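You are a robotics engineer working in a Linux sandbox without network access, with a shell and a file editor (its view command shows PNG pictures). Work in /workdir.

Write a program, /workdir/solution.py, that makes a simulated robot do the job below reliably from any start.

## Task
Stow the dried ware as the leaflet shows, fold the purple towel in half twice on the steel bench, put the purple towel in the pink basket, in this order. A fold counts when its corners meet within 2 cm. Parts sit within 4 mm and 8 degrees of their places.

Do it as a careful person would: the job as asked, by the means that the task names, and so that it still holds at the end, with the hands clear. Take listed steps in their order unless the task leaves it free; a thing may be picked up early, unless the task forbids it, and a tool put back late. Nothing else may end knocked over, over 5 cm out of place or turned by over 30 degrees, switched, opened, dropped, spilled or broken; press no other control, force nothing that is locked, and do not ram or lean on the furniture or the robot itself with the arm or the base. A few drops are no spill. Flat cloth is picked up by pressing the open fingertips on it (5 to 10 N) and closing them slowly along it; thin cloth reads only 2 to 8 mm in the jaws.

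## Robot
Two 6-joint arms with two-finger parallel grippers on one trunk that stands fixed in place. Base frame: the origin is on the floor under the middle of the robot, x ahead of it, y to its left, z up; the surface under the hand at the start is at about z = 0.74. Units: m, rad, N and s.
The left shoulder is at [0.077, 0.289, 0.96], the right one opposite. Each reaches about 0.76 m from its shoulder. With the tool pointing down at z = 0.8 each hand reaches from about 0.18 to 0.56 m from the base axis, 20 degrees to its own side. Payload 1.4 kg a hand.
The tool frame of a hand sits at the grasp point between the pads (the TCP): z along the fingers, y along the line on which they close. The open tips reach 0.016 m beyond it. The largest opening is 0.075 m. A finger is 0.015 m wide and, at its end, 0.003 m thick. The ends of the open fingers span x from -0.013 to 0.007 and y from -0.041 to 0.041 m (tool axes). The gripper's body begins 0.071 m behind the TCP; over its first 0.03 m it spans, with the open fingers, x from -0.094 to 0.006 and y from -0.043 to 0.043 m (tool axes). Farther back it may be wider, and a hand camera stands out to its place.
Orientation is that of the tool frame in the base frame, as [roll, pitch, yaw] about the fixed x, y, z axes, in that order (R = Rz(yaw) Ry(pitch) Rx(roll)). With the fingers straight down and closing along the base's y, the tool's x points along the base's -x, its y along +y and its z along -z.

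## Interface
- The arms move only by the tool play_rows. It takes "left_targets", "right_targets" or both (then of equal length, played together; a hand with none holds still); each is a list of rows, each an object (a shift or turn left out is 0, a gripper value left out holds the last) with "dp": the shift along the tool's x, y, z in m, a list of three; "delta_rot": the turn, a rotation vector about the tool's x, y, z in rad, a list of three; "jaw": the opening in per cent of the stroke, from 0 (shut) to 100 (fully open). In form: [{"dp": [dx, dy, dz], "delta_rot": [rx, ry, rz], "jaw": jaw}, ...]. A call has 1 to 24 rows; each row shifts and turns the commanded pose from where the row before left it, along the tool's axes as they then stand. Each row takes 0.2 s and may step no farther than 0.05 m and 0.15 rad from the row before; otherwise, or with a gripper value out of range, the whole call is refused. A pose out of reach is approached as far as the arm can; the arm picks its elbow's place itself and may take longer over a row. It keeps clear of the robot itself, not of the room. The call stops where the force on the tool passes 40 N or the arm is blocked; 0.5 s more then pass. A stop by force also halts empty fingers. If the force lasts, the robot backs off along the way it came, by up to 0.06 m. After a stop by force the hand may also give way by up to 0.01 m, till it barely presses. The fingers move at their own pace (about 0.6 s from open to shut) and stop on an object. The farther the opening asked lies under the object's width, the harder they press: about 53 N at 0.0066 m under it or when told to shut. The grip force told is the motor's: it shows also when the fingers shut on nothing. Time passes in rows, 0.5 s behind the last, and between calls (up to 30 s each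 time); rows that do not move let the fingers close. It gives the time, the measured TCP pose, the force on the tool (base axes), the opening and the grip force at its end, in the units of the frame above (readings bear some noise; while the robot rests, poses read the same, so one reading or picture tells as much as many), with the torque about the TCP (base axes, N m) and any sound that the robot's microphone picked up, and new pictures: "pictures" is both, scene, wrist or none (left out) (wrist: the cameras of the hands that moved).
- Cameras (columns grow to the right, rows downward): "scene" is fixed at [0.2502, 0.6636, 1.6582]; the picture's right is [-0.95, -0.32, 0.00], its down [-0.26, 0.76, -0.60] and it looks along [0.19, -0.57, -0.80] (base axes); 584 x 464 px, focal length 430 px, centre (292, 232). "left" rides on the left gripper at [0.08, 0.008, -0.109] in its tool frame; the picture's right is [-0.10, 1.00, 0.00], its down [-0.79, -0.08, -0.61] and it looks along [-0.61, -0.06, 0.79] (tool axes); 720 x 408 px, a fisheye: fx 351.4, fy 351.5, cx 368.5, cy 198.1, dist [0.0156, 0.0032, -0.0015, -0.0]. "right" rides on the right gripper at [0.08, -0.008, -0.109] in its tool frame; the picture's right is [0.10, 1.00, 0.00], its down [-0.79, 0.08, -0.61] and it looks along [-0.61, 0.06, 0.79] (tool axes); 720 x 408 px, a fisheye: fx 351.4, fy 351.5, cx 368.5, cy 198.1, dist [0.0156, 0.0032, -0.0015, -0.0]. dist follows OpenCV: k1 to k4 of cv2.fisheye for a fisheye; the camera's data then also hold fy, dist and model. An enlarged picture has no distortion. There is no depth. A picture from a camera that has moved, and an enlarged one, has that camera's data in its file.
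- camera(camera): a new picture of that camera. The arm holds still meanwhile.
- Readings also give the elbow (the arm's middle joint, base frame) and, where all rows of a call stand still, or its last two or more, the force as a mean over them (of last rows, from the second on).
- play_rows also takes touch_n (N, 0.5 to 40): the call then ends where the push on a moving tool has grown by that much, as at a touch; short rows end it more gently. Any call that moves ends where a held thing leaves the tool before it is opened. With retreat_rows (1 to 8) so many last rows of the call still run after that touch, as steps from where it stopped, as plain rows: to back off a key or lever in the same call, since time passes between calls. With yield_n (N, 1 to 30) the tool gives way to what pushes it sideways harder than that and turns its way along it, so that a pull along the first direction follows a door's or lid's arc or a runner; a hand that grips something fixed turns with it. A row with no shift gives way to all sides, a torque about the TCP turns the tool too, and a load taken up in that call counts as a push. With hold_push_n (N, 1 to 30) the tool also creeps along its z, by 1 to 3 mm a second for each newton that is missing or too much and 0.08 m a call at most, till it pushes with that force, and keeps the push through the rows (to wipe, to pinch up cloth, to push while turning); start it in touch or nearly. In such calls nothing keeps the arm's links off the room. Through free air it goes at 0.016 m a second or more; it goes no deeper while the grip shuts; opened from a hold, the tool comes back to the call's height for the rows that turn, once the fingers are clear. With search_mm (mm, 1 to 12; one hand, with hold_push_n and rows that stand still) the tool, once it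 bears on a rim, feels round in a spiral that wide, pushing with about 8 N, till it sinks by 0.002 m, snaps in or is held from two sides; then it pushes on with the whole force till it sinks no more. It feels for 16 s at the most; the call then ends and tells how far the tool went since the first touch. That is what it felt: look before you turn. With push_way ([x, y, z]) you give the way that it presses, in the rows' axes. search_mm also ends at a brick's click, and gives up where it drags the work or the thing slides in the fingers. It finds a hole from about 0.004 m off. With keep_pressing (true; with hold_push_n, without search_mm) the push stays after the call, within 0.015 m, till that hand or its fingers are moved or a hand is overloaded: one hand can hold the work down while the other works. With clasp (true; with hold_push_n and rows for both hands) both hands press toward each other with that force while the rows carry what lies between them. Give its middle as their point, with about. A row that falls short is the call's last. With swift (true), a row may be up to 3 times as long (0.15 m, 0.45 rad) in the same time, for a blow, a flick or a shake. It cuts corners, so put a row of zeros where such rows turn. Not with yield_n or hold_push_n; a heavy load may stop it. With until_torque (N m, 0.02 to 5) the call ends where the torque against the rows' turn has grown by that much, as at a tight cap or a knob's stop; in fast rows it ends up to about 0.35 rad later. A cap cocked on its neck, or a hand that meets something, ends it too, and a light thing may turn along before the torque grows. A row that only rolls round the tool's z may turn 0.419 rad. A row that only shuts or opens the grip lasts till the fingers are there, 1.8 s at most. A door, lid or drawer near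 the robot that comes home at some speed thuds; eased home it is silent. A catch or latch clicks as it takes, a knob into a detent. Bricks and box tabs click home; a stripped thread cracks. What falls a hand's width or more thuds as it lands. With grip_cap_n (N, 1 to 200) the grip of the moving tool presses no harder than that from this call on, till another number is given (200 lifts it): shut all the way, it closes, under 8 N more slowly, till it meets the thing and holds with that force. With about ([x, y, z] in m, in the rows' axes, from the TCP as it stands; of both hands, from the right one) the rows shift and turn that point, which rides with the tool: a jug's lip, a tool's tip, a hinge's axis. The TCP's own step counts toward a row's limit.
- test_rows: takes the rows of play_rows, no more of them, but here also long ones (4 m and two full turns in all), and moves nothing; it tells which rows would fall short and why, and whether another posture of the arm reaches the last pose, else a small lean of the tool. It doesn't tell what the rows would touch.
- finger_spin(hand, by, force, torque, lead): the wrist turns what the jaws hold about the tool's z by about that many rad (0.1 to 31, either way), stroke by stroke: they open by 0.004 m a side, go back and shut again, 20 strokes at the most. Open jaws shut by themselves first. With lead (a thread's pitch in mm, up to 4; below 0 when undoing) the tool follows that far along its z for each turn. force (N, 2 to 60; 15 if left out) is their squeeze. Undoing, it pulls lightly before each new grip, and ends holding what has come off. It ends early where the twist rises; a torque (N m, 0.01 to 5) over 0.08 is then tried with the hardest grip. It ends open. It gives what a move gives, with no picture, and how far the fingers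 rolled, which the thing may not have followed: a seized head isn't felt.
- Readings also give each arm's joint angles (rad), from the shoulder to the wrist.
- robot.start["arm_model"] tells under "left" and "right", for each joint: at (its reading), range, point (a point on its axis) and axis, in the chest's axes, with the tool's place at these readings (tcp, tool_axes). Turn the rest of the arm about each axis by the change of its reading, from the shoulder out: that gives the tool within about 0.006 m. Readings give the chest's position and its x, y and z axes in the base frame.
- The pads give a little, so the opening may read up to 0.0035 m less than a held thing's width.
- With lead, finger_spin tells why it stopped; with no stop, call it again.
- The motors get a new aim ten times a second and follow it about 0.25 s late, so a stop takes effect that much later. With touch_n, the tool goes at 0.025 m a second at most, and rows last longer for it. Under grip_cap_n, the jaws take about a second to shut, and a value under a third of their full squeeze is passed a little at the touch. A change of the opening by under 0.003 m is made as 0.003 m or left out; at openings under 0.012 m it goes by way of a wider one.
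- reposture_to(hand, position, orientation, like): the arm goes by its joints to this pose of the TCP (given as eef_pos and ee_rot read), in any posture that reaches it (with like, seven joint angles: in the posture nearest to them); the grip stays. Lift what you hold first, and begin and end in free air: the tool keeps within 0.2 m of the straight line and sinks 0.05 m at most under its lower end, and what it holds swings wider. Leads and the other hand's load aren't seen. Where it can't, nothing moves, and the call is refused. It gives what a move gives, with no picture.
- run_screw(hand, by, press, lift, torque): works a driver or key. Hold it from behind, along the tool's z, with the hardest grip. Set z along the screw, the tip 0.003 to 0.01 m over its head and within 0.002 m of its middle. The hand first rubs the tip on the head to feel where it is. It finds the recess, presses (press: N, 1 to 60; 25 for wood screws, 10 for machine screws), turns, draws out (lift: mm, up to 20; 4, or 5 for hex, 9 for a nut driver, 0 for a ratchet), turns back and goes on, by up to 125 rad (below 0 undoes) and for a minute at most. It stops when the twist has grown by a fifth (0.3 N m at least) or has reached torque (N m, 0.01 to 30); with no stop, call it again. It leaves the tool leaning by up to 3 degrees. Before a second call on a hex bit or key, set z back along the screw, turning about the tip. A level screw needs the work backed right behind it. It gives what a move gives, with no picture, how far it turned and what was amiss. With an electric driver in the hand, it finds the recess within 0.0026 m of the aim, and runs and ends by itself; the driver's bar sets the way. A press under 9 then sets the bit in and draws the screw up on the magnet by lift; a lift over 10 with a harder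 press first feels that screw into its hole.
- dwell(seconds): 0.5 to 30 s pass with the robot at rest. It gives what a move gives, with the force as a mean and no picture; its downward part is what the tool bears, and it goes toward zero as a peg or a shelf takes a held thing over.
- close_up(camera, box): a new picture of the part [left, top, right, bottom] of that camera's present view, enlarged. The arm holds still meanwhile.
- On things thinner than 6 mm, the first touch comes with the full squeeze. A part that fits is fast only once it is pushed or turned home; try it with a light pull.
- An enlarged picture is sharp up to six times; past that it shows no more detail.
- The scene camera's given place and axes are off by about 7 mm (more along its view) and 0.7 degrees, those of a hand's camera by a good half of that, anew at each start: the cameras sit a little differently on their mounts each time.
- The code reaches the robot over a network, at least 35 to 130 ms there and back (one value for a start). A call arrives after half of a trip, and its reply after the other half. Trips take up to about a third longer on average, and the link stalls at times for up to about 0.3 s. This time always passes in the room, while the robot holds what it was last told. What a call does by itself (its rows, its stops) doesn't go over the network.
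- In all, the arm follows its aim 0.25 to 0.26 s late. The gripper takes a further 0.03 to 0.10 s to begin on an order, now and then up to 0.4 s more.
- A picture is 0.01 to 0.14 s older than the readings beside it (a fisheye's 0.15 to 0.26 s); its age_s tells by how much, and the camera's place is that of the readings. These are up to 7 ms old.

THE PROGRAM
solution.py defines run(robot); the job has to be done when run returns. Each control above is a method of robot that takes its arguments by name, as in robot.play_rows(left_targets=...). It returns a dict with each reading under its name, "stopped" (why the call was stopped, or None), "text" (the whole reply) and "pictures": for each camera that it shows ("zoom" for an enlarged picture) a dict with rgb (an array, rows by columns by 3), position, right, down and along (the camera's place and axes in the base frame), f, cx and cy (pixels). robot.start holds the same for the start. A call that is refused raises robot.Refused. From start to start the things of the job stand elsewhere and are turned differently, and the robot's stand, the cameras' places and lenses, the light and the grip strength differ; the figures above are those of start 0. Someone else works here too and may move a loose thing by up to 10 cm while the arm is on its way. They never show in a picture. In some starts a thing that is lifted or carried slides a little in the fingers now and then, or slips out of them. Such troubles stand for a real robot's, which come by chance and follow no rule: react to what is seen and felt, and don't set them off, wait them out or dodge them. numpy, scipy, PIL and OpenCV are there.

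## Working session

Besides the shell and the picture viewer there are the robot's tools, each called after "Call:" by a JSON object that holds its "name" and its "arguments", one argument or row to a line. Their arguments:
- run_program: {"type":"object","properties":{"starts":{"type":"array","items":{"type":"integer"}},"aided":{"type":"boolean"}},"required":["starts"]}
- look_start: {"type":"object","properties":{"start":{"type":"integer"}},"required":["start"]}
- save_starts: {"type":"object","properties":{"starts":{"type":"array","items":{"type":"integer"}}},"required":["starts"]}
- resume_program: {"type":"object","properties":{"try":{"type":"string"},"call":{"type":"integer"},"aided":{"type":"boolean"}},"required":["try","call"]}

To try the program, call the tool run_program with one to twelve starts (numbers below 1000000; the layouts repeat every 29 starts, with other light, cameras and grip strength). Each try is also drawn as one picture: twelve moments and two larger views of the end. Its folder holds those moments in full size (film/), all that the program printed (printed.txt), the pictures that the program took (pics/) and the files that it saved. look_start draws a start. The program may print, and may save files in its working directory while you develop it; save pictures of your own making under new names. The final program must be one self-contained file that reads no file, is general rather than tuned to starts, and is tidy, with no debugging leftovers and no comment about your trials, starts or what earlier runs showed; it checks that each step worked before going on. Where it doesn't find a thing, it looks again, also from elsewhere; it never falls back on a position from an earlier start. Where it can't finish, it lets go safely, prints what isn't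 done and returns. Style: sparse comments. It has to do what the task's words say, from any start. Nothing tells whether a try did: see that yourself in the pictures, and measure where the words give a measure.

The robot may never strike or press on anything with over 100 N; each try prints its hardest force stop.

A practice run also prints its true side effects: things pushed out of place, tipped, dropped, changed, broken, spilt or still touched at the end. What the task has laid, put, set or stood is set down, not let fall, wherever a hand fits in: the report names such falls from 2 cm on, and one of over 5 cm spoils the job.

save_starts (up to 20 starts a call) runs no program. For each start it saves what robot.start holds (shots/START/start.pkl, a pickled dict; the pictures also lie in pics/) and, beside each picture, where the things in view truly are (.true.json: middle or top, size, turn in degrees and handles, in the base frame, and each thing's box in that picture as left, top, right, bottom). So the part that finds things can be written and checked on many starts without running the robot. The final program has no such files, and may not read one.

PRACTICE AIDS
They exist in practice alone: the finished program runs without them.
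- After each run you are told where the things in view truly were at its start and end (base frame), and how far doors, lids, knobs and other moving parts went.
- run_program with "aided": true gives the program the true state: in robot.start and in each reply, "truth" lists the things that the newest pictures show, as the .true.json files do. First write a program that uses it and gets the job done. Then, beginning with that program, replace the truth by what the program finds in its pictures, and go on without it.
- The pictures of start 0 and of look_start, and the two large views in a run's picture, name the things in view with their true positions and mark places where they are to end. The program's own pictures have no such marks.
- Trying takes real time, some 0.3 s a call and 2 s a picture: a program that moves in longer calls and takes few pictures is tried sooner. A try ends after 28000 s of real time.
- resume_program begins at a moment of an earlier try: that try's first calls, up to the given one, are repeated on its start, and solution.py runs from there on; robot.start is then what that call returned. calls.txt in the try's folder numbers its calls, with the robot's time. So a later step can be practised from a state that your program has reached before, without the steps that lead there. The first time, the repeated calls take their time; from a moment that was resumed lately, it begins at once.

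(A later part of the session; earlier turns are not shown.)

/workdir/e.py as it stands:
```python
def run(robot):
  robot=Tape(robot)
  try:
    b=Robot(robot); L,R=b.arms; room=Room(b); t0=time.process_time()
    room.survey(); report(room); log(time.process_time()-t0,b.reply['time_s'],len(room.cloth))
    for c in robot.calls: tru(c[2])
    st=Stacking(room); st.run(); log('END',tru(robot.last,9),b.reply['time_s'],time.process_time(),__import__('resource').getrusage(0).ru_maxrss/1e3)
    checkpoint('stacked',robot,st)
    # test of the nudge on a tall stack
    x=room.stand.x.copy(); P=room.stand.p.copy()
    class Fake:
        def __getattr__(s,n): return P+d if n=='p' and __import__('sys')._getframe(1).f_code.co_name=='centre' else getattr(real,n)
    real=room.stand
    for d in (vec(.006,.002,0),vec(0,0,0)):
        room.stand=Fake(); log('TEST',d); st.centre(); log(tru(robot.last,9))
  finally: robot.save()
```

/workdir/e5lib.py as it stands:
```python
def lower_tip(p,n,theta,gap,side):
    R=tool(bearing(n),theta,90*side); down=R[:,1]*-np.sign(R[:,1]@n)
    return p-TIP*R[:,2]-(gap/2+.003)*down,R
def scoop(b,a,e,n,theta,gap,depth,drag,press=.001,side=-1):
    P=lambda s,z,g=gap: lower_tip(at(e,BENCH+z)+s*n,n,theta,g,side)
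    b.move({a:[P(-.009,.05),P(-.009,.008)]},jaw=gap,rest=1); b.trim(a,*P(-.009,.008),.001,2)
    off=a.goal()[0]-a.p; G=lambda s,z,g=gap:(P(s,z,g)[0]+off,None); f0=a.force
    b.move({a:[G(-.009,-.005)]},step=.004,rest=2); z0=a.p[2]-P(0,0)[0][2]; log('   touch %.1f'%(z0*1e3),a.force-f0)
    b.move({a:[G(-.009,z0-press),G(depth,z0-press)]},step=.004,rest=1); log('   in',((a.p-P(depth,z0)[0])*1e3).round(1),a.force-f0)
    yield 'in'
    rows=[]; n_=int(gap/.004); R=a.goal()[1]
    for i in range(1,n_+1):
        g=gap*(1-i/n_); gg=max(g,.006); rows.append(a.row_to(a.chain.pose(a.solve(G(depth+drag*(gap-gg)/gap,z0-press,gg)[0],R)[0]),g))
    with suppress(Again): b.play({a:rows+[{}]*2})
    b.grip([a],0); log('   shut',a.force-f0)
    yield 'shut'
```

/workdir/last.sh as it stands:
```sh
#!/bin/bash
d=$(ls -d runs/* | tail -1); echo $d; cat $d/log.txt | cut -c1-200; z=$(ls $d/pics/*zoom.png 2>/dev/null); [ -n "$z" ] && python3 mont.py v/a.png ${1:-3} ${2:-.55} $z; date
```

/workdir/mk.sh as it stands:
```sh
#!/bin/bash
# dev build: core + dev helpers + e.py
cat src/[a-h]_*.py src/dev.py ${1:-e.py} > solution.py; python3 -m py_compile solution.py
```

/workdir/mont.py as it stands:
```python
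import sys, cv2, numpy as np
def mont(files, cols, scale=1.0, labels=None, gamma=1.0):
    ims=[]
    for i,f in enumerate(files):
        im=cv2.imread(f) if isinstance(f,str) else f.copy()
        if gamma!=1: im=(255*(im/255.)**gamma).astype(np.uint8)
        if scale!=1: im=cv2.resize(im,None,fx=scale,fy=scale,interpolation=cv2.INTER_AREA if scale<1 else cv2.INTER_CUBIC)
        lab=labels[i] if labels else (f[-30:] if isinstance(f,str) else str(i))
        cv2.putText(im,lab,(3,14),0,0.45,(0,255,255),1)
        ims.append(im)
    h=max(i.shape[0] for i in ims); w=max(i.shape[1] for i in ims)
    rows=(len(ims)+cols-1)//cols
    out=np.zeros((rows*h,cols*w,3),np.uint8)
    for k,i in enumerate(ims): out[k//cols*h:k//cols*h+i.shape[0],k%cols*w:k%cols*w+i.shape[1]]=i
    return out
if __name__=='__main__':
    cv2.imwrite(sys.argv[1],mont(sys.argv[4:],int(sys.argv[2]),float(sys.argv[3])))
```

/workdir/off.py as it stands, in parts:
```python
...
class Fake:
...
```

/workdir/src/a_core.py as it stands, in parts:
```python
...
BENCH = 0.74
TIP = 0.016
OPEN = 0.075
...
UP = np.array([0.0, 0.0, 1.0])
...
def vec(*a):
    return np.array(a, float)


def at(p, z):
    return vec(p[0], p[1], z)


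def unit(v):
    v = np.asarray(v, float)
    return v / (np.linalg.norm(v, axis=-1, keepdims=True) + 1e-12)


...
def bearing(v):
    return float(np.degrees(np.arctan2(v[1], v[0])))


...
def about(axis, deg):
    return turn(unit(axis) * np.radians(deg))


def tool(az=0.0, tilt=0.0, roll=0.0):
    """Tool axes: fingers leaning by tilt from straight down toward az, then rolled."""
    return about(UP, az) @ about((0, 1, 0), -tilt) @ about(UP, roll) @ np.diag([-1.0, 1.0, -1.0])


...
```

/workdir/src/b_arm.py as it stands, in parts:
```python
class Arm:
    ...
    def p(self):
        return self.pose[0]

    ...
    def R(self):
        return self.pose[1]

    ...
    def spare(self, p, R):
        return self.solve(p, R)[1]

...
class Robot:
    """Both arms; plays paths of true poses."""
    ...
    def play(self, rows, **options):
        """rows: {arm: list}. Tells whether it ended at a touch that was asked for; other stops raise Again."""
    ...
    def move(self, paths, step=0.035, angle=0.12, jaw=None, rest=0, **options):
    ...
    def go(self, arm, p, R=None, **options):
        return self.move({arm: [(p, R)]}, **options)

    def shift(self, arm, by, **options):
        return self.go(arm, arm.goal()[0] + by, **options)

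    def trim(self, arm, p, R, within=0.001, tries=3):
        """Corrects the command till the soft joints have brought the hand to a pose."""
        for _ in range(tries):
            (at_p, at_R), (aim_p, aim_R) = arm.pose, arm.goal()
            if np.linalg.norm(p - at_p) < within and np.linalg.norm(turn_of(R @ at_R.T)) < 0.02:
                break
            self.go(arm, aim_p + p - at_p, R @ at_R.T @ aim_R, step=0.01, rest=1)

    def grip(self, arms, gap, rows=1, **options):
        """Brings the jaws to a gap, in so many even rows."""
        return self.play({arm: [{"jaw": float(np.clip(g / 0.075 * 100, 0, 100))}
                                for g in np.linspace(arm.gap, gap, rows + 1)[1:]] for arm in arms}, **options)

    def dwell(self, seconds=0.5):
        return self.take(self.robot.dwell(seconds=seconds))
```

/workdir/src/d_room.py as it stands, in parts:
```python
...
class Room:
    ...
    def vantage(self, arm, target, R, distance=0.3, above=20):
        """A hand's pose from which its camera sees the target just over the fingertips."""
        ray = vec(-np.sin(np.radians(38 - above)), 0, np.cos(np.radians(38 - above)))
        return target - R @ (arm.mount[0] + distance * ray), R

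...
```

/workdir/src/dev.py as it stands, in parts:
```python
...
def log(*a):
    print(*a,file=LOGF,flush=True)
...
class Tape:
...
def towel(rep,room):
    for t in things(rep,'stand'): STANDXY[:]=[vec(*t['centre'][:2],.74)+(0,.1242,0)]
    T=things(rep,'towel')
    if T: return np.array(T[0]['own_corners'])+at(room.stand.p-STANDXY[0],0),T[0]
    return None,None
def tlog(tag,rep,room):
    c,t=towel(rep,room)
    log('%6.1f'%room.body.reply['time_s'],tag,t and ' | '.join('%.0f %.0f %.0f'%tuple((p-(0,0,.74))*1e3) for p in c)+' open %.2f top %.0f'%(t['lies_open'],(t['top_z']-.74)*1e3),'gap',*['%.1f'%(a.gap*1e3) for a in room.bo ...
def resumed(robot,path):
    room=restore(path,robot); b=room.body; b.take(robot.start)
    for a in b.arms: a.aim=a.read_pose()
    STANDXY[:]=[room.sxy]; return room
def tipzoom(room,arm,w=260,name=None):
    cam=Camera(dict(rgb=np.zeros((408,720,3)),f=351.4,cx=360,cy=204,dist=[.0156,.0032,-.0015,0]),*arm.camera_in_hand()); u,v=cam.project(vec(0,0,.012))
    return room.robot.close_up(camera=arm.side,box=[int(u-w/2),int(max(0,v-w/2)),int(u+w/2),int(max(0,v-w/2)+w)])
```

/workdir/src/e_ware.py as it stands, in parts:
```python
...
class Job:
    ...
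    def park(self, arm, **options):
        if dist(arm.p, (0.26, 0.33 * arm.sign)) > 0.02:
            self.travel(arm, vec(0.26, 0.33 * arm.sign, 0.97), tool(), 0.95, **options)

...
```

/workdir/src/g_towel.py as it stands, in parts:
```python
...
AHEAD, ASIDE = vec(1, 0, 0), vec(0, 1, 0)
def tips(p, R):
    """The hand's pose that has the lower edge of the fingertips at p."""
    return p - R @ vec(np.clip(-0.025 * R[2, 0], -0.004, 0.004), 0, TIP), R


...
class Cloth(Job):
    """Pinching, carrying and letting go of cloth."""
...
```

```bash
cd /workdir && ./last.sh 4 .42
```

```text
runs/027_start6
 104.1 start 429 71 14 | 441 94 3 | 442 86 14 | 426 83 13 open 0.28 top 40 gap 74.9 74.6
-- 40 0.06 0.002 [ 0.4095 -0.0564  0.756 ] [-0.2368  0.9716  0.    ]
   touch 2.5 [ 1.5 -1.3  6.1]
   in [-1.7  0.8  1.2] [ 3.3 -0.9  1.9]
 114.3 in 428 79 14 | 438 103 3 | 438 95 14 | 423 92 13 open 0.28 top 42 gap 74.9 59.5
   shut [4.9 0.3 4.5]
 119.8 shut 434 70 14 | 435 109 3 | 437 101 14 | 427 89 13 open 0.28 top 47 gap 74.9 4.7
 122.9 up 432 63 64 | 443 48 1 | 442 52 13 | 429 60 39 open 0.12 top 167 gap 74.9 4.7
 130.6 free 458 -40 10 | 457 -1 3 | 460 -8 8 | 453 -30 8 open 0.20 top 54 gap 74.9 30.4
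-- 25 0.06 0 [ 0.4241 -0.1145  0.75  ] [-0.3207  0.9472  0.    ]
   touch 2.9 [ 4.  -0.5 12. ]
   in [-1.3 -1.7  0.8] [ 1.5 -1.8  5.8]
 139.1 in 456 -37 10 | 456 2 3 | 458 -5 8 | 451 -26 8 open 0.21 top 52 gap 74.9 60.3
   shut [ 1.9 -0.9  9.3]
 144.0 shut 451 -32 10 | 454 6 3 | 456 -1 9 | 447 -22 8 open 0.20 top 42 gap 74.9 7.8
 147.1 up 435 -2 93 | 452 -51 45 | 449 -2 72 | 436 -3 97 open 0.12 top 187 gap 74.9 7.5
 154.7 free 437 -49 2 | 487 -104 3 | 483 -94 7 | 469 -106 8 open 0.23 top 75 gap 74.9 29.6
-- 12 0.06 -0.003 [ 0.4247 -0.1655  0.753 ] [-0.32    0.9474  0.    ]
   touch 1.9 [ 4.   1.2 13.2]
   in [-0.8 -1.3  1.2] [4.3 0.7 5.9]
 162.9 in 438 -47 2 | 489 -101 2 | 486 -91 6 | 471 -103 8 open 0.23 top 53 gap 74.9 59.5
   STOP play_rows stopped in row 8 (right hand): the held thing left the tool; the commanded pose is now the measured one
   shut [4.1 1.1 6.4]
 168.2 shut 434 -48 2 | 482 -96 3 | 479 -86 11 | 466 -104 8 open 0.18 top 53 gap 74.9 13.8
 171.3 up 409 -42 55 | 455 -46 117 | 460 -40 125 | 447 -51 144 open 0.13 top 198 gap 74.9 13.5
 178.3 free 432 -89 1 | 480 -120 2 | 486 -121 7 | 478 -147 8 open 0.22 top 68 gap 74.9 30.4
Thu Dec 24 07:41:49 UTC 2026
```

View /workdir/v/a.png

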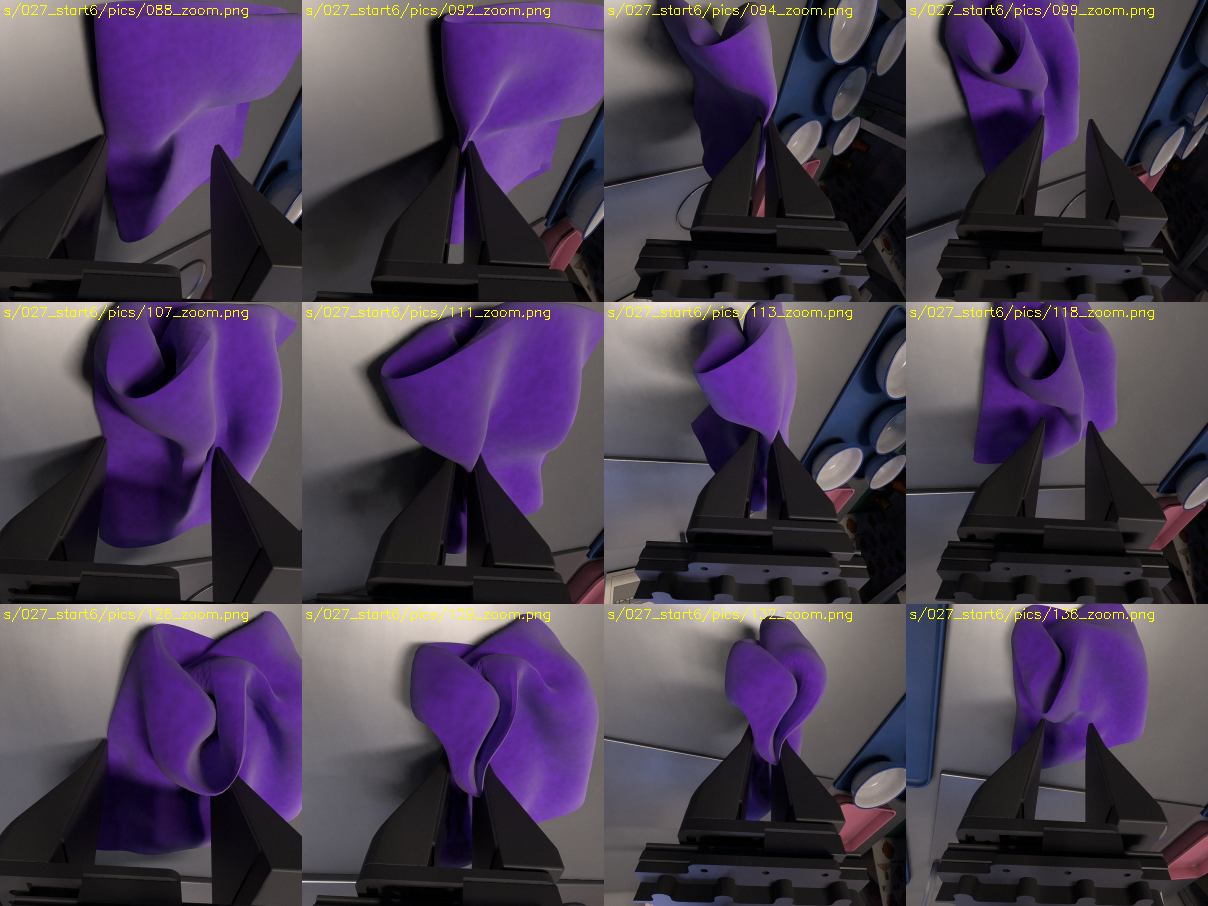

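```bash
cd /workdir
python3 - <<'E'
open('/workdir/e5.py','w').write(open('/workdir/e5lib.py').read()+'''def rel(c): return ((c-c[1])*1e3).round().astype(int)[[0,2,3]].tolist()
def run(robot):
  robot=Tape(robot)
  try:
    room=resumed(robot,'/workdir/runs/022_start6/room.ck'); b=room.body; L,R=b.arms; job=Cloth(room)
    c=tlog('start',b.dwell(),room); job.park(L); log(rel(c))
    for face,lean,push in ((90,25,8),(0,25,8),(90,25,5)):
        c,T=towel(b.dwell(),room); K=np.array(T['corners'])+c[0]-T['own_corners'][0]; K=K[np.argsort(K[:,1])]
        n=unit(at(K[2]+K[3]-K[0]-K[1],0)); m=at(K.mean(0),BENCH); Rt=tool(bearing(n)-90+face,lean); log('--',face,lean,push,m)
        b.move({R:[tips(m+.08*UP,Rt),tips(m+.03*UP,Rt)]},jaw=OPEN,rest=1); b.trim(R,*tips(m+.03*UP,Rt),.0015,1)
        b.shift(R,-.02*UP,step=.006); way=(Rt.T@-UP).tolist()
        b.play({R:[{}]*6},hold_push_n=push,push_way=way); log('   z',R.p[2]-tips(m,Rt)[0][2]); tlog('pressed',tipzoom(room,R,380),room)
        for _ in range(4):
            with suppress(Again): b.grip([R],0,int(R.gap/.004)+1,hold_push_n=push,push_way=way); break
        log(rel(tlog('shut',tipzoom(room,R,380),room))); p=R.p
        b.go(R,p+.1*UP,step=.012,jaw=0,rest=2); log(rel(tlog('up',tipzoom(room,R,400),room)))
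        b.go(R,p+.002*UP,step=.012); b.grip([R],OPEN,12); b.shift(R,.06*UP,step=.015,rest=2); log(rel(tlog('free',tipzoom(room,R,400),room)))
  except (Again,GiveUp) as e: log('END',e,b.reply['text'][b.reply['text'].find('hand out')-6:][:200])
''')
E
./mk.sh e5.py
```

```text
(no output)
```

Call:
{"name": "resume_program", "arguments": {
  "try": "022_start6",
  "call": 60,
  "aided": true
}}

```text
start 6: the program ran to its end; ended at 193 s after 44 calls; force stops 0; side effects: none; picture: runs/028_start6/film.png
truly, at the start (base frame, m): ware stand middle [0.645, -0.031, 0.881], turned -90.0 degrees; large nesting basin middle [0.472, -0.482, 0.773], turned -90.0 degrees; small nesting basin middle [0.315, -0.345, 0.77], turned -90.0 degrees; blue-rimmed rice bowl middle [0.4, 0.36, 0.771], turned -90.0 degrees; blue-rimmed rice bowl middle [0.289, 0.461, 0.771], turned -90.0 degrees; blue-rimmed rice bowl middle [0.289, 0.259, 0.771], turned -90.0 degrees; blue-rimmed rice bowl middle [0.511, 0.461, 0.771], turned -90.0 degrees; blue-rimmed rice bowl middle [0.511, 0.259, 0.771], turned -90.0 degrees; blue-rimmed rice bowl middle [0.29, -0.518, 0.771], turned -90.0 degrees; short ladle middle [0.648, -0.424, 0.753], turned -87.0 degrees; short ladle middle [0.706, -0.461, 0.753], turned 93.0 degrees; short ladle middle [0.76, -0.417, 0.753], turned -87.0 degrees; purple towel middle [0.362, -0.038, 0.755], its own corners [[0.415, -0.078, 0.741], [0.387, 0.018, 0.741], [0.278, 0.054, 0.742], [0.32, -0.194, 0.745]], 45% lying open; steel bench top [0.62, -0.23, 0.74], turned -90.0 degrees; ware basket top [0.689, 0.322, 0.744], turned -91.0 degrees; blue draining tray middle [0.4, 0.36, 0.745], turned -90.0 degrees
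truly, at the end (base frame, m): ware stand middle [0.645, -0.031, 0.881], turned -90.0 degrees; large nesting basin middle [0.472, -0.482, 0.773], turned -90.0 degrees; small nesting basin middle [0.315, -0.345, 0.77], turned -90.0 degrees; blue-rimmed rice bowl middle [0.4, 0.36, 0.771], turned -90.0 degrees; blue-rimmed rice bowl middle [0.289, 0.461, 0.771], turned -90.0 degrees; blue-rimmed rice bowl middle [0.289, 0.259, 0.771], turned -90.0 degrees; blue-rimmed rice bowl middle [0.511, 0.461, 0.771], turned -90.0 degrees; blue-rimmed rice bowl middle [0.511, 0.259, 0.771], turned -90.0 degrees; blue-rimmed rice bowl middle [0.29, -0.518, 0.771], turned -90.0 degrees; short ladle middle [0.648, -0.424, 0.753], turned -87.0 degrees; short ladle middle [0.706, -0.461, 0.753], turned 93.0 degrees; short ladle middle [0.76, -0.417, 0.753], turned -87.0 degrees; purple towel middle [0.419, 0.036, 0.754], its own corners [[0.466, 0.087, 0.76], [0.473, 0.109, 0.744], [0.478, 0.105, 0.75], [0.461, 0.101, 0.754]], 21% lying open; steel bench top [0.62, -0.23, 0.74], turned -90.0 degrees; ware basket top [0.689, 0.322, 0.744], turned -91.0 degrees; blue draining tray middle [0.4, 0.36, 0.745], turned -90.0 degrees
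```

```bash
cd /workdir && ./last.sh 4 .42
```

```text
runs/028_start6
 104.1 start 429 71 14 | 441 94 3 | 442 86 14 | 426 83 13 open 0.28 top 40 gap 74.9 74.6
[[-12, -23, 11], [1, -8, 11], [-15, -11, 10]]
-- 90 25 8 [0.3934 0.0095 0.74  ]
   z 0.008072122906823798
 114.6 pressed 430 72 14 | 441 94 3 | 442 86 14 | 426 84 14 open 0.28 top 28 gap 74.9 74.6
 119.8 shut 414 69 10 | 419 93 5 | 424 84 12 | 409 82 11 open 0.19 top 47 gap 74.9 9.6
[[-5, -24, 5], [5, -9, 7], [-10, -11, 6]]
 122.7 up 406 65 91 | 388 83 56 | 398 80 65 | 406 76 91 open 0.14 top 136 gap 74.9 9.1
[[18, -18, 35], [10, -3, 9], [18, -7, 35]]
 133.4 free 438 75 12 | 452 92 3 | 449 88 12 | 433 88 12 open 0.28 top 27 gap 74.9 74.9
[[-14, -17, 9], [-3, -4, 9], [-19, -4, 9]]
-- 0 25 8 [0.3982 0.0115 0.74  ]
   z 0.0076718135948929955
 142.9 pressed 439 75 13 | 452 92 3 | 449 89 12 | 433 88 13 open 0.28 top 28 gap 74.9 74.9
 152.4 shut 442 59 10 | 458 75 3 | 455 74 6 | 435 68 9 open 0.19 top 44 gap 74.9 9.4
[[-16, -16, 7], [-3, -1, 3], [-23, -7, 6]]
 155.3 up 445 47 83 | 460 32 21 | 460 47 58 | 442 46 63 open 0.12 top 128 gap 74.9 9.1
[[-15, 15, 62], [0, 15, 37], [-18, 14, 42]]
 163.7 free 443 76 24 | 464 83 3 | 461 80 6 | 436 89 18 open 0.20 top 51 gap 74.9 74.9
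[[-21, -7, 21], [-3, -3, 3], [-28, 6, 15]]
-- 90 25 5 [0.4017 0.0392 0.74  ]
   z 0.013671265021736878
 172.8 pressed 452 79 32 | 465 84 1 | 464 82 4 | 443 96 32 open 0.20 top 33 gap 74.9 74.9
 177.9 shut 436 83 23 | 453 87 7 | 446 97 1 | 430 99 20 open 0.14 top 46 gap 74.9 13.5
[[-17, -4, 16], [-7, 10, -6], [-23, 12, 13]]
 180.8 up 426 84 99 | 416 81 39 | 422 96 70 | 417 97 96 open 0.12 top 136 gap 74.9 13.0
[[10, 3, 60], [6, 15, 31], [1, 16, 57]]
 193.1 free 457 87 20 | 464 109 4 | 469 105 10 | 452 101 14 open 0.21 top 34 gap 74.9 74.9
[[-7, -22, 16], [5, -4, 6], [-12, -8, 10]]
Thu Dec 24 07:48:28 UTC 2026
```

View /workdir/v/a.png

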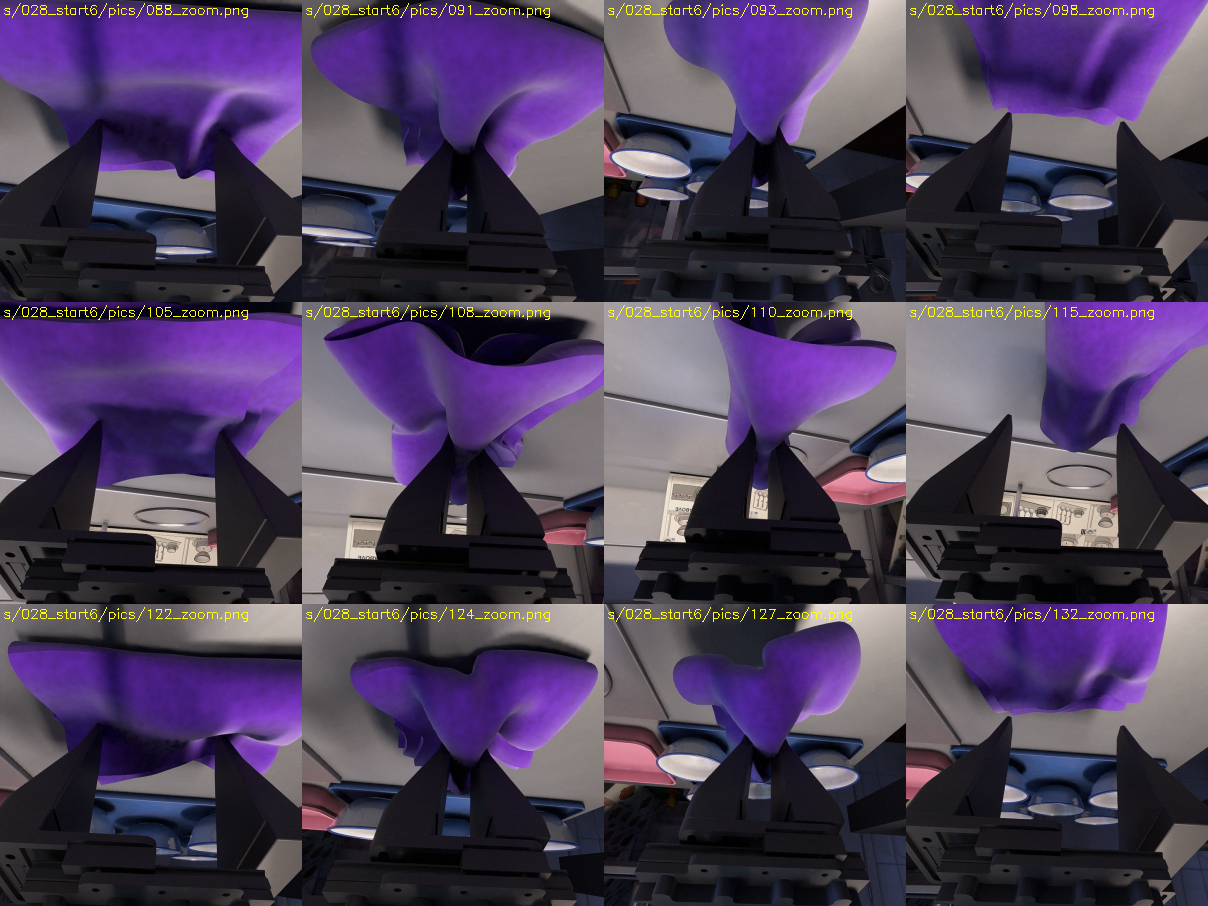

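```bash
cd /workdir
ls runs | tail -3
```

```text
026_start6
027_start6
028_start6
```

```bash
cd /workdir && cat >> e5lib.py <<'E'
def rel(c): return ((c-c[1])*1e3).round().astype(int)[[0,2,3]].tolist()
def taco(b,a,m,Rt,gap=OPEN,push=8,z=.02):
    b.move({a:[tips(m+.08*UP,Rt),tips(m+(z+.01)*UP,Rt)]},jaw=gap,rest=1); b.trim(a,*tips(m+(z+.01)*UP,Rt),.0015,1)
    b.shift(a,-z*UP,step=.006); way=(Rt.T@-UP).tolist()
    b.play({a:[{}]*6},hold_push_n=push,push_way=way)
    for _ in range(4):
        with suppress(Again): b.grip([a],0,int(a.gap/.004)+1,hold_push_n=push,push_way=way); break
E
python3 - <<'E'
open('/workdir/e5.py','w').write(open('/workdir/e5lib.py').read()+'''def run(robot):
  robot=Tape(robot)
  try:
    room=resumed(robot,'/workdir/runs/022_start6/room.ck'); b=room.body; L,R=b.arms; job=Cloth(room)
    c=tlog('start',b.dwell(),room); n=unit(at(c[1]+c[2]-c[0]-c[3],0)); way=np.cross(n,UP); m=at(c.mean(0)-.066*way,BENCH)
    b.go(L,*room.vantage(L,m+.05*UP,tool(-60,10),.36),jaw=OPEN)
    Rt=tool(bearing(way),10); taco(b,R,m,Rt,.06,z=.025); tlog('shut',tipzoom(room,R,380),room)
    b.go(R,*tips(m+.15*UP,Rt),step=.015,jaw=0,rest=2); tlog('up',tipzoom(room,R,400),room); robot.camera(camera='left')
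    arc=[tips(m+(.012+.105*np.cos(t))*UP-(.125*np.sin(t))*n,about(way,50*t/1.571)@Rt) for t in np.radians([10,25,40,55,70,90])]
    b.move({R:arc[:3]},step=.012,rest=1); tlog('half',tipzoom(room,R,400),room)
    b.move({R:arc[3:]},step=.012,rest=1); log(rel(tlog('laid',tipzoom(room,R,400),room)))
    b.grip([R],.03,5); p=R.p; b.move({R:[(p+.003*UP-.045*n,None),(p+.08*UP-.06*n,None)]},step=.012,rest=2); log(rel(tlog('free',tipzoom(room,R,400),room)))
    robot.close_up(camera='left',box=[200,0,520,320])
  except (Again,GiveUp) as e: log('END',e,b.reply['text'][b.reply['text'].find('hand out')-6:][:200])
''')
E
./mk.sh e5.py
```

```text
(no output)
```

Call:
{"name": "resume_program", "arguments": {
  "try": "022_start6",
  "call": 41,
  "aided": true
}}

```text
start 6: the program ran to its end; ended at 73 s after 3 calls; force stops 0; side effects: none; picture: runs/029_start6/film.png
truly, at the start (base frame, m): ware stand middle [0.645, -0.031, 0.881], turned -90.0 degrees; large nesting basin middle [0.472, -0.482, 0.773], turned -90.0 degrees; small nesting basin middle [0.315, -0.345, 0.77], turned -90.0 degrees; blue-rimmed rice bowl middle [0.4, 0.36, 0.771], turned -90.0 degrees; blue-rimmed rice bowl middle [0.289, 0.461, 0.771], turned -90.0 degrees; blue-rimmed rice bowl middle [0.289, 0.259, 0.771], turned -90.0 degrees; blue-rimmed rice bowl middle [0.511, 0.461, 0.771], turned -90.0 degrees; blue-rimmed rice bowl middle [0.511, 0.259, 0.771], turned -90.0 degrees; blue-rimmed rice bowl middle [0.29, -0.518, 0.771], turned -90.0 degrees; short ladle middle [0.648, -0.424, 0.753], turned -87.0 degrees; short ladle middle [0.706, -0.461, 0.753], turned 93.0 degrees; short ladle middle [0.76, -0.417, 0.753], turned -87.0 degrees; purple towel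 middle [0.362, -0.038, 0.755], its own corners [[0.415, -0.078, 0.741], [0.387, 0.018, 0.741], [0.278, 0.054, 0.742], [0.32, -0.194, 0.745]], 45% lying open; steel bench top [0.62, -0.23, 0.74], turned -90.0 degrees; ware basket top [0.689, 0.322, 0.744], turned -91.0 degrees; blue draining tray middle [0.4, 0.36, 0.745], turned -90.0 degrees
truly, at the end (base frame, m): ware stand middle [0.645, -0.031, 0.881], turned -90.0 degrees; large nesting basin middle [0.472, -0.482, 0.773], turned -90.0 degrees; small nesting basin middle [0.315, -0.345, 0.77], turned -90.0 degrees; blue-rimmed rice bowl middle [0.4, 0.36, 0.771], turned -90.0 degrees; blue-rimmed rice bowl middle [0.289, 0.461, 0.771], turned -90.0 degrees; blue-rimmed rice bowl middle [0.289, 0.259, 0.771], turned -90.0 degrees; blue-rimmed rice bowl middle [0.511, 0.461, 0.771], turned -90.0 degrees; blue-rimmed rice bowl middle [0.511, 0.259, 0.771], turned -90.0 degrees; blue-rimmed rice bowl middle [0.29, -0.518, 0.771], turned -90.0 degrees; short ladle middle [0.648, -0.424, 0.753], turned -87.0 degrees; short ladle middle [0.706, -0.461, 0.753], turned 93.0 degrees; short ladle middle [0.76, -0.417, 0.753], turned -87.0 degrees; purple towel middle [0.388, -0.054, 0.744], its own corners [[0.464, -0.187, 0.742], [0.447, 0.087, 0.743], [0.444, 0.078, 0.755], [0.457, -0.188, 0.75]], 51% lying open; steel bench top [0.62, -0.23, 0.74], turned -90.0 degrees; ware basket top [0.689, 0.322, 0.744], turned -91.0 degrees; blue draining tray middle [0.4, -0.42, 0.745], turned -90.0 degrees
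```

```bash
cd /workdir && ./last.sh 3 .42
```

```text
runs/029_start6
  69.9 start 455 -187 2 | 438 87 3 | 435 78 15 | 448 -188 10 open 0.51 top 20 gap 74.9 74.6
END out of reach right hand out of reach, approached as far as the arm can: row 5 (row 5: the arm would meet the other arm; short by 0.019 m and 0.052 rad)
right joints allow a turn about the tool's z of: [1.92, 0.0]

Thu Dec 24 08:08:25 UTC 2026
```

View /workdir/v/a.png

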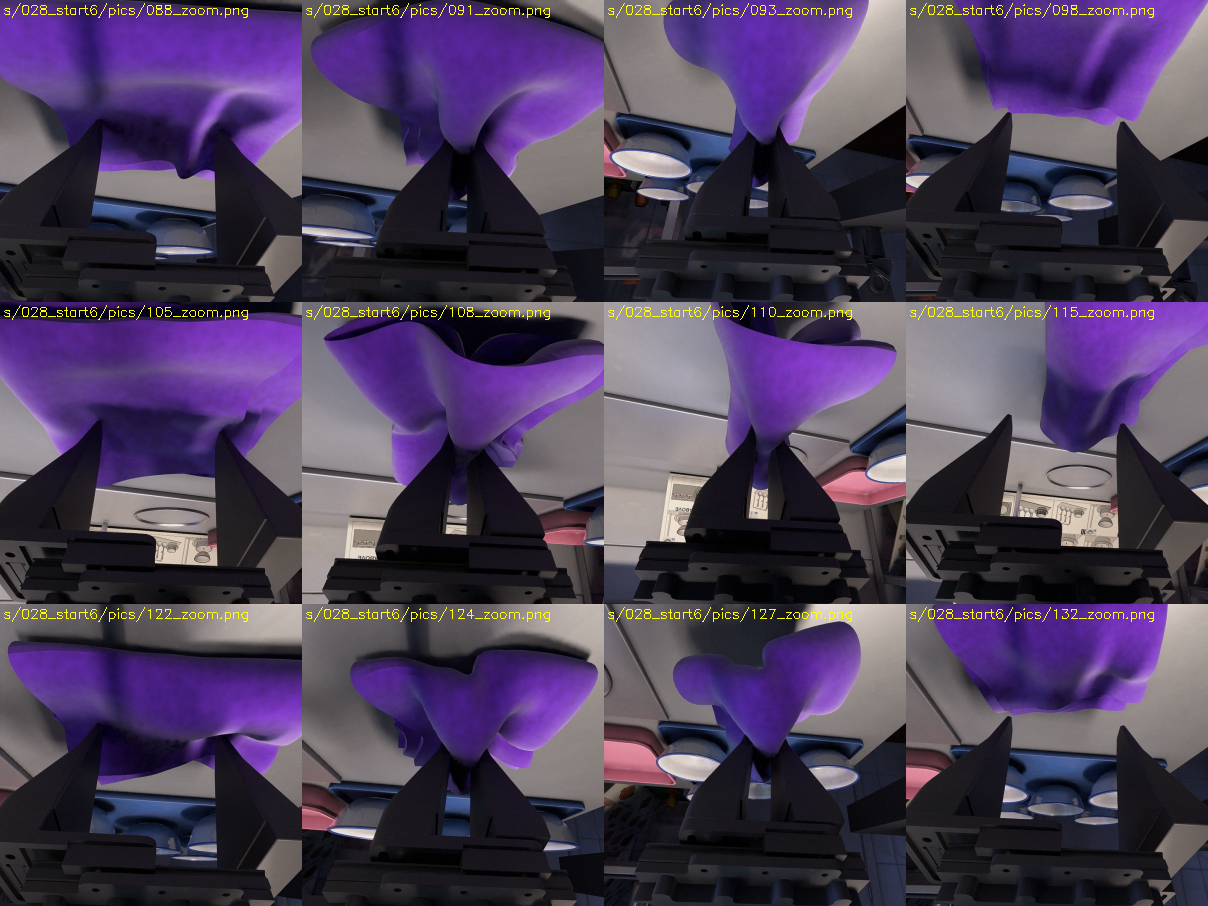

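```bash
cd /workdir && sed -i 's/b.go(L,\*room.vantage(L,m+.05\*UP,tool(-60,10),.36),jaw=OPEN)/b.go(L,vec(.33,.24,.9),tool(-75,45),jaw=OPEN)/' e5.py && ./mk.sh e5.py
```

```text
(no output)
```

Call:
{"name": "resume_program", "arguments": {
  "try": "022_start6",
  "call": 41,
  "aided": true
}}

```text
start 6: the program ran to its end; ended at 113 s after 19 calls; force stops 0; side effects: none; picture: runs/030_start6/film.png
truly, at the start (base frame, m): ware stand middle [0.645, -0.031, 0.881], turned -90.0 degrees; large nesting basin middle [0.472, -0.482, 0.773], turned -90.0 degrees; small nesting basin middle [0.315, -0.345, 0.77], turned -90.0 degrees; blue-rimmed rice bowl middle [0.4, 0.36, 0.771], turned -90.0 degrees; blue-rimmed rice bowl middle [0.289, 0.461, 0.771], turned -90.0 degrees; blue-rimmed rice bowl middle [0.289, 0.259, 0.771], turned -90.0 degrees; blue-rimmed rice bowl middle [0.511, 0.461, 0.771], turned -90.0 degrees; blue-rimmed rice bowl middle [0.511, 0.259, 0.771], turned -90.0 degrees; blue-rimmed rice bowl middle [0.29, -0.518, 0.771], turned -90.0 degrees; short ladle middle [0.648, -0.424, 0.753], turned -87.0 degrees; short ladle middle [0.706, -0.461, 0.753], turned 93.0 degrees; short ladle middle [0.76, -0.417, 0.753], turned -87.0 degrees; purple towel middle [0.362, -0.038, 0.755], its own corners [[0.415, -0.078, 0.741], [0.387, 0.018, 0.741], [0.278, 0.054, 0.742], [0.32, -0.194, 0.745]], 45% lying open; steel bench top [0.62, -0.23, 0.74], turned -90.0 degrees; ware basket top [0.689, 0.322, 0.744], turned -91.0 degrees; blue draining tray middle [0.4, 0.36, 0.745], turned -90.0 degrees
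truly, at the end (base frame, m): ware stand middle [0.645, -0.031, 0.881], turned -90.0 degrees; large nesting basin middle [0.472, -0.482, 0.773], turned -90.0 degrees; small nesting basin middle [0.314, -0.35, 0.77], turned -94.0 degrees; blue-rimmed rice bowl middle [0.4, 0.36, 0.771], turned -90.0 degrees; blue-rimmed rice bowl middle [0.289, 0.461, 0.771], turned -90.0 degrees; blue-rimmed rice bowl middle [0.289, 0.259, 0.771], turned -90.0 degrees; blue-rimmed rice bowl middle [0.511, 0.461, 0.771], turned -90.0 degrees; blue-rimmed rice bowl middle [0.511, 0.259, 0.771], turned -90.0 degrees; blue-rimmed rice bowl middle [0.29, -0.518, 0.771], turned -90.0 degrees; short ladle middle [0.648, -0.424, 0.753], turned -87.0 degrees; short ladle middle [0.706, -0.461, 0.753], turned 93.0 degrees; short ladle middle [0.76, -0.417, 0.753], turned -87.0 degrees; purple towel middle [0.39, -0.14, 0.748], its own corners [[0.466, -0.084, 0.741], [0.429, -0.048, 0.741], [0.449, -0.065, 0.757], [0.452, -0.086, 0.741]], 29% lying open; steel bench top [0.62, -0.23, 0.74], turned -90.0 degrees; ware basket top [0.689, 0.322, 0.744], turned -91.0 degrees; blue draining tray middle [0.4, -0.42, 0.745], turned -90.0 degrees
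```

```bash
cd /workdir && ./last.sh 3 .42; d=$(ls -d runs/* | tail -1); python3 mont.py v/a.png 4 .42 $d/pics/*zoom.png $(ls $d/pics/*left.png | tail -1)
```

```text
runs/030_start6
  69.9 start 455 -187 2 | 438 87 3 | 435 78 15 | 448 -188 10 open 0.51 top 20 gap 74.9 74.6
  88.8 shut 458 -158 2 | 431 70 3 | 432 60 15 | 453 -159 10 open 0.42 top 39 gap 74.9 6.2
  91.9 up 459 -59 40 | 427 -56 15 | 436 -20 38 | 437 -81 34 open 0.11 top 168 gap 74.9 6.2
  94.9 half 461 -93 2 | 430 -82 1 | 446 -50 21 | 446 -94 1 open 0.19 top 109 gap 74.9 6.2
  97.8 laid 457 -86 1 | 421 -48 1 | 441 -66 18 | 443 -87 1 open 0.27 top 34 gap 74.9 6.0
[[36, -38, 0], [20, -18, 17], [22, -39, 0]]
 112.9 free 457 -84 1 | 420 -48 1 | 440 -65 17 | 443 -86 1 open 0.29 top 26 gap 74.9 29.6
[[37, -36, 0], [20, -17, 16], [23, -38, 0]]
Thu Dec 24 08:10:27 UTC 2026
```

View /workdir/v/a.png

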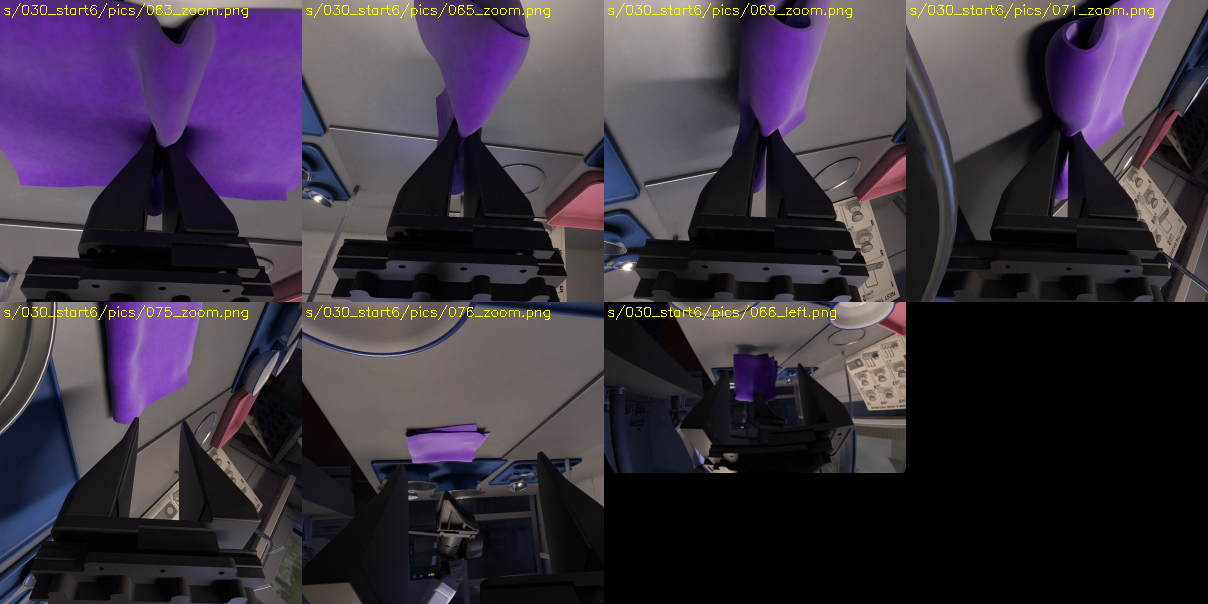

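```bash
cd /workdir
python3 - <<'E'
from off import *
b=Robot(Fake(6)); R=b.right; L=b.left
def ori(th,al): return about(AHEAD,th)@tool(0,al)
print(ori(12,0)[:,2])
for x in (.34,.39):
  for y in (.04,.09):
    print('pinch',x,y,[[round(R.spare(*tips(vec(x,y,.74),ori(th,al))),2) for al in (0,10,20,30,40)] for th in (0,-6,-12)])
  for y in (-.2,-.24):
    print('release',x,y,[[round(R.spare(*tips(vec(x,y,.76),ori(th,al))),2) for al in (0,20,30)] for th in (45,60)])
  for y in (-.03,-.12,-.175):
    print('taco',x,y,[round(L.spare(*tips(vec(x,y,.74),tool(-90,al))),2) for al in (20,25,30,35,40)])
for B in ((.692,.334),(.68,.27),(.642,.184),(.62,.165)):
    print('basket',B,[round(L.spare(*tips(vec(*B,.755),tool(0,al))),2) for al in (25,30,35,40,45)],[round(L.spare(*tips(vec(*B,.88),tool(0,al))),2) for al in (25,30,35,40,45)])
E
```

```text
[ 0.      0.2079 -0.9781]
pinch 0.34 0.04 [[np.float64(0.65), np.float64(0.85), np.float64(1.04), np.float64(1.12), np.float64(0.96)], [np.float64(0.49), np.float64(0.69), np.float64(0.89), np.float64(1.06), np.float64(0.9)], [np.float64(0.3), np.float64(0.52), np.float64(0.72), np.float64(0.91), np.float64(0.85)]]
pinch 0.34 0.09 [[np.float64(0.33), np.float64(0.63), np.float64(0.89), np.float64(1.07), np.float64(0.94)], [np.float64(0.09), np.float64(0.37), np.float64(0.67), np.float64(0.9), np.float64(0.89)], [np.float64(-0.17), np.float64(0.1), np.float64(0.39), np.float64(0.67), np.float64(0.84)]]
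release 0.34 -0.2 [[np.float64(0.76), np.float64(0.55), np.float64(0.35)], [np.float64(0.52), np.float64(0.48), np.float64(0.39)]]
release 0.34 -0.24 [[np.float64(0.77), np.float64(0.63), np.float64(0.42)], [np.float64(0.56), np.float64(0.46), np.float64(0.45)]]
taco 0.34 -0.03 [np.float64(1.13), np.float64(1.23), np.float64(1.17), np.float64(1.09), np.float64(1.02)]
taco 0.34 -0.12 [np.float64(0.78), np.float64(1.01), np.float64(1.18), np.float64(1.16), np.float64(1.11)]
taco 0.34 -0.175 [np.float64(0.24), np.float64(0.47), np.float64(0.7), np.float64(0.92), np.float64(1.11)]
pinch 0.39 0.04 [[np.float64(0.35), np.float64(0.7), np.float64(0.97), np.float64(1.15), np.float64(1.0)], [np.float64(0.13), np.float64(0.47), np.float64(0.82), np.float64(1.04), np.float64(0.93)], [np.float64(-0.09), np.float64(0.23), np.float64(0.58), np.float64(0.89), np.float64(0.87)]]
pinch 0.39 0.09 [[np.float64(-0.06), np.float64(0.26), np.float64(0.61), np.float64(0.94), np.float64(0.97)], [np.float64(-0.3), np.float64(0.01), np.float64(0.35), np.float64(0.68), np.float64(0.91)], [np.float64(-0.54), np.float64(-0.24), np.float64(0.09), np.float64(0.41), np.float64(0.72)]]
release 0.39 -0.2 [[np.float64(0.75), np.float64(0.76), np.float64(0.56)], [np.float64(0.51), np.float64(0.49), np.float64(0.55)]]
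release 0.39 -0.24 [[np.float64(0.77), np.float64(0.73), np.float64(0.61)], [np.float64(0.55), np.float64(0.46), np.float64(0.48)]]
taco 0.39 -0.03 [np.float64(1.0), np.float64(1.12), np.float64(1.14), np.float64(1.07), np.float64(0.99)]
taco 0.39 -0.12 [np.float64(0.41), np.float64(0.62), np.float64(0.82), np.float64(1.02), np.float64(1.06)]
taco 0.39 -0.175 [np.float64(-0.1), np.float64(0.12), np.float64(0.33), np.float64(0.54), np.float64(0.74)]
basket (0.692, 0.334) [np.float64(-0.41), np.float64(-0.14), np.float64(0.12), np.float64(0.37), np.float64(0.6)] [np.float64(-0.7), np.float64(-0.43), np.float64(-0.16), np.float64(0.11), np.float64(0.37)]
basket (0.68, 0.27) [np.float64(-0.26), np.float64(0.0), np.float64(0.26), np.float64(0.51), np.float64(0.75)] [np.float64(-0.56), np.float64(-0.29), np.float64(-0.02), np.float64(0.25), np.float64(0.52)]
basket (0.642, 0.184) [np.float64(0.05), np.float64(0.31), np.float64(0.57), np.float64(0.81), np.float64(1.04)] [np.float64(-0.27), np.float64(0.0), np.float64(0.27), np.float64(0.53), np.float64(0.79)]
basket (0.62, 0.165) [np.float64(0.25), np.float64(0.51), np.float64(0.76), np.float64(1.01), np.float64(1.14)] [np.float64(-0.07), np.float64(0.19), np.float64(0.46), np.float64(0.72), np.float64(0.98)]
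```

```bash
cd /workdir && cat >> e5lib.py <<'E'
def edge(b,a,e,n,way,al,th=10,gap=.04,slide=1.0,push=6):
    "e: point on the edge, n inward; gives tips' middle at the end"
    axis=np.cross(n,UP); R0=tool(bearing(way),al); Rt=about(axis,th)@R0; m=at(e,BENCH+.003)+(gap/2-.005)*n
    b.move({a:[tips(m+.07*UP,Rt),tips(m+.018*UP,Rt)]},jaw=gap,rest=1); b.trim(a,*tips(m+.018*UP,Rt),.0015,1)
    b.shift(a,-.017*UP,step=.006); k=dict(hold_push_n=push,push_way=(Rt.T@-UP).tolist())
    b.play({a:[{}]*3},**k); log('   down',((a.p-tips(m,Rt)[0])*1e3).round(1))
    for _ in range(4):
        with suppress(Again):
            N=int(a.gap/.004)+1; b.play({a:[dict(jaw=g/.075*100,dp=(Rt.T@n*slide*max(a.gap-.005,0)/2/N).tolist()) for g in np.linspace(a.gap,0,N+1)[1:]]},**k); break
    return at(a.p+a.R@vec(0,0,TIP),BENCH),axis,R0
def flip(b,a,m,t,axis,R0,th0,th1,z1,h):
    return [tips(m+(t-m)*(1-np.cos(u))/2+(h*np.sin(u)+z1*u/np.pi)*UP,about(axis,th0+(th1-th0)*u/np.pi)@R0) for u in np.radians([15,35,60,90,120,145,165,180])]
E
python3 - <<'E'
open('/workdir/e5.py','w').write(open('/workdir/e5lib.py').read()+'''def run(robot):
  robot=Tape(robot)
  try:
    room=resumed(robot,'/workdir/runs/022_start6/room.ck'); b=room.body; L,R=b.arms; job=Cloth(room)
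    c=tlog('start',b.dwell(),room); n=-unit(at(c[1]+c[2]-c[0]-c[3],0)); way=-np.cross(n,UP); job.park(L)
    e=min(c[1:3],key=lambda p:p@n)-.055*way; t=at((c[0]+c[3])/2-.055*way-.03*n,BENCH)
    m,axis,R0=edge(b,R,e,n,way,30); tlog('shut',tipzoom(room,R,380),room); log(m,e,t)
    W=flip(b,R,m,t,axis,R0,10,-50,.018,.1)
    b.move({R:W[:4]},step=.015,jaw=0,rest=1); tlog('up',tipzoom(room,R,400),room)
    b.move({R:W[4:6]},step=.015,rest=2); tlog('3/4',tipzoom(room,R,400),room); robot.camera(camera='right')
    b.move({R:W[6:]},step=.012,rest=1); b.trim(R,*W[-1],.002,1); log(rel(tlog('laid',tipzoom(room,R,400),room)))
    b.grip([R],.04,5); tlog('open',tipzoom(room,R,400),room); p=R.p; b.move({R:[(p+.012*UP+.035*n,None),(p+.09*UP+.04*n,None)]},step=.012,rest=2); log(rel(tlog('free',tipzoom(room,R,400),room)))
  except (Again,GiveUp) as e: log('END',e,b.reply['text'][b.reply['text'].find('hand out')-6:][:200])
''')
E
./mk.sh e5.py
```

```text
(no output)
```

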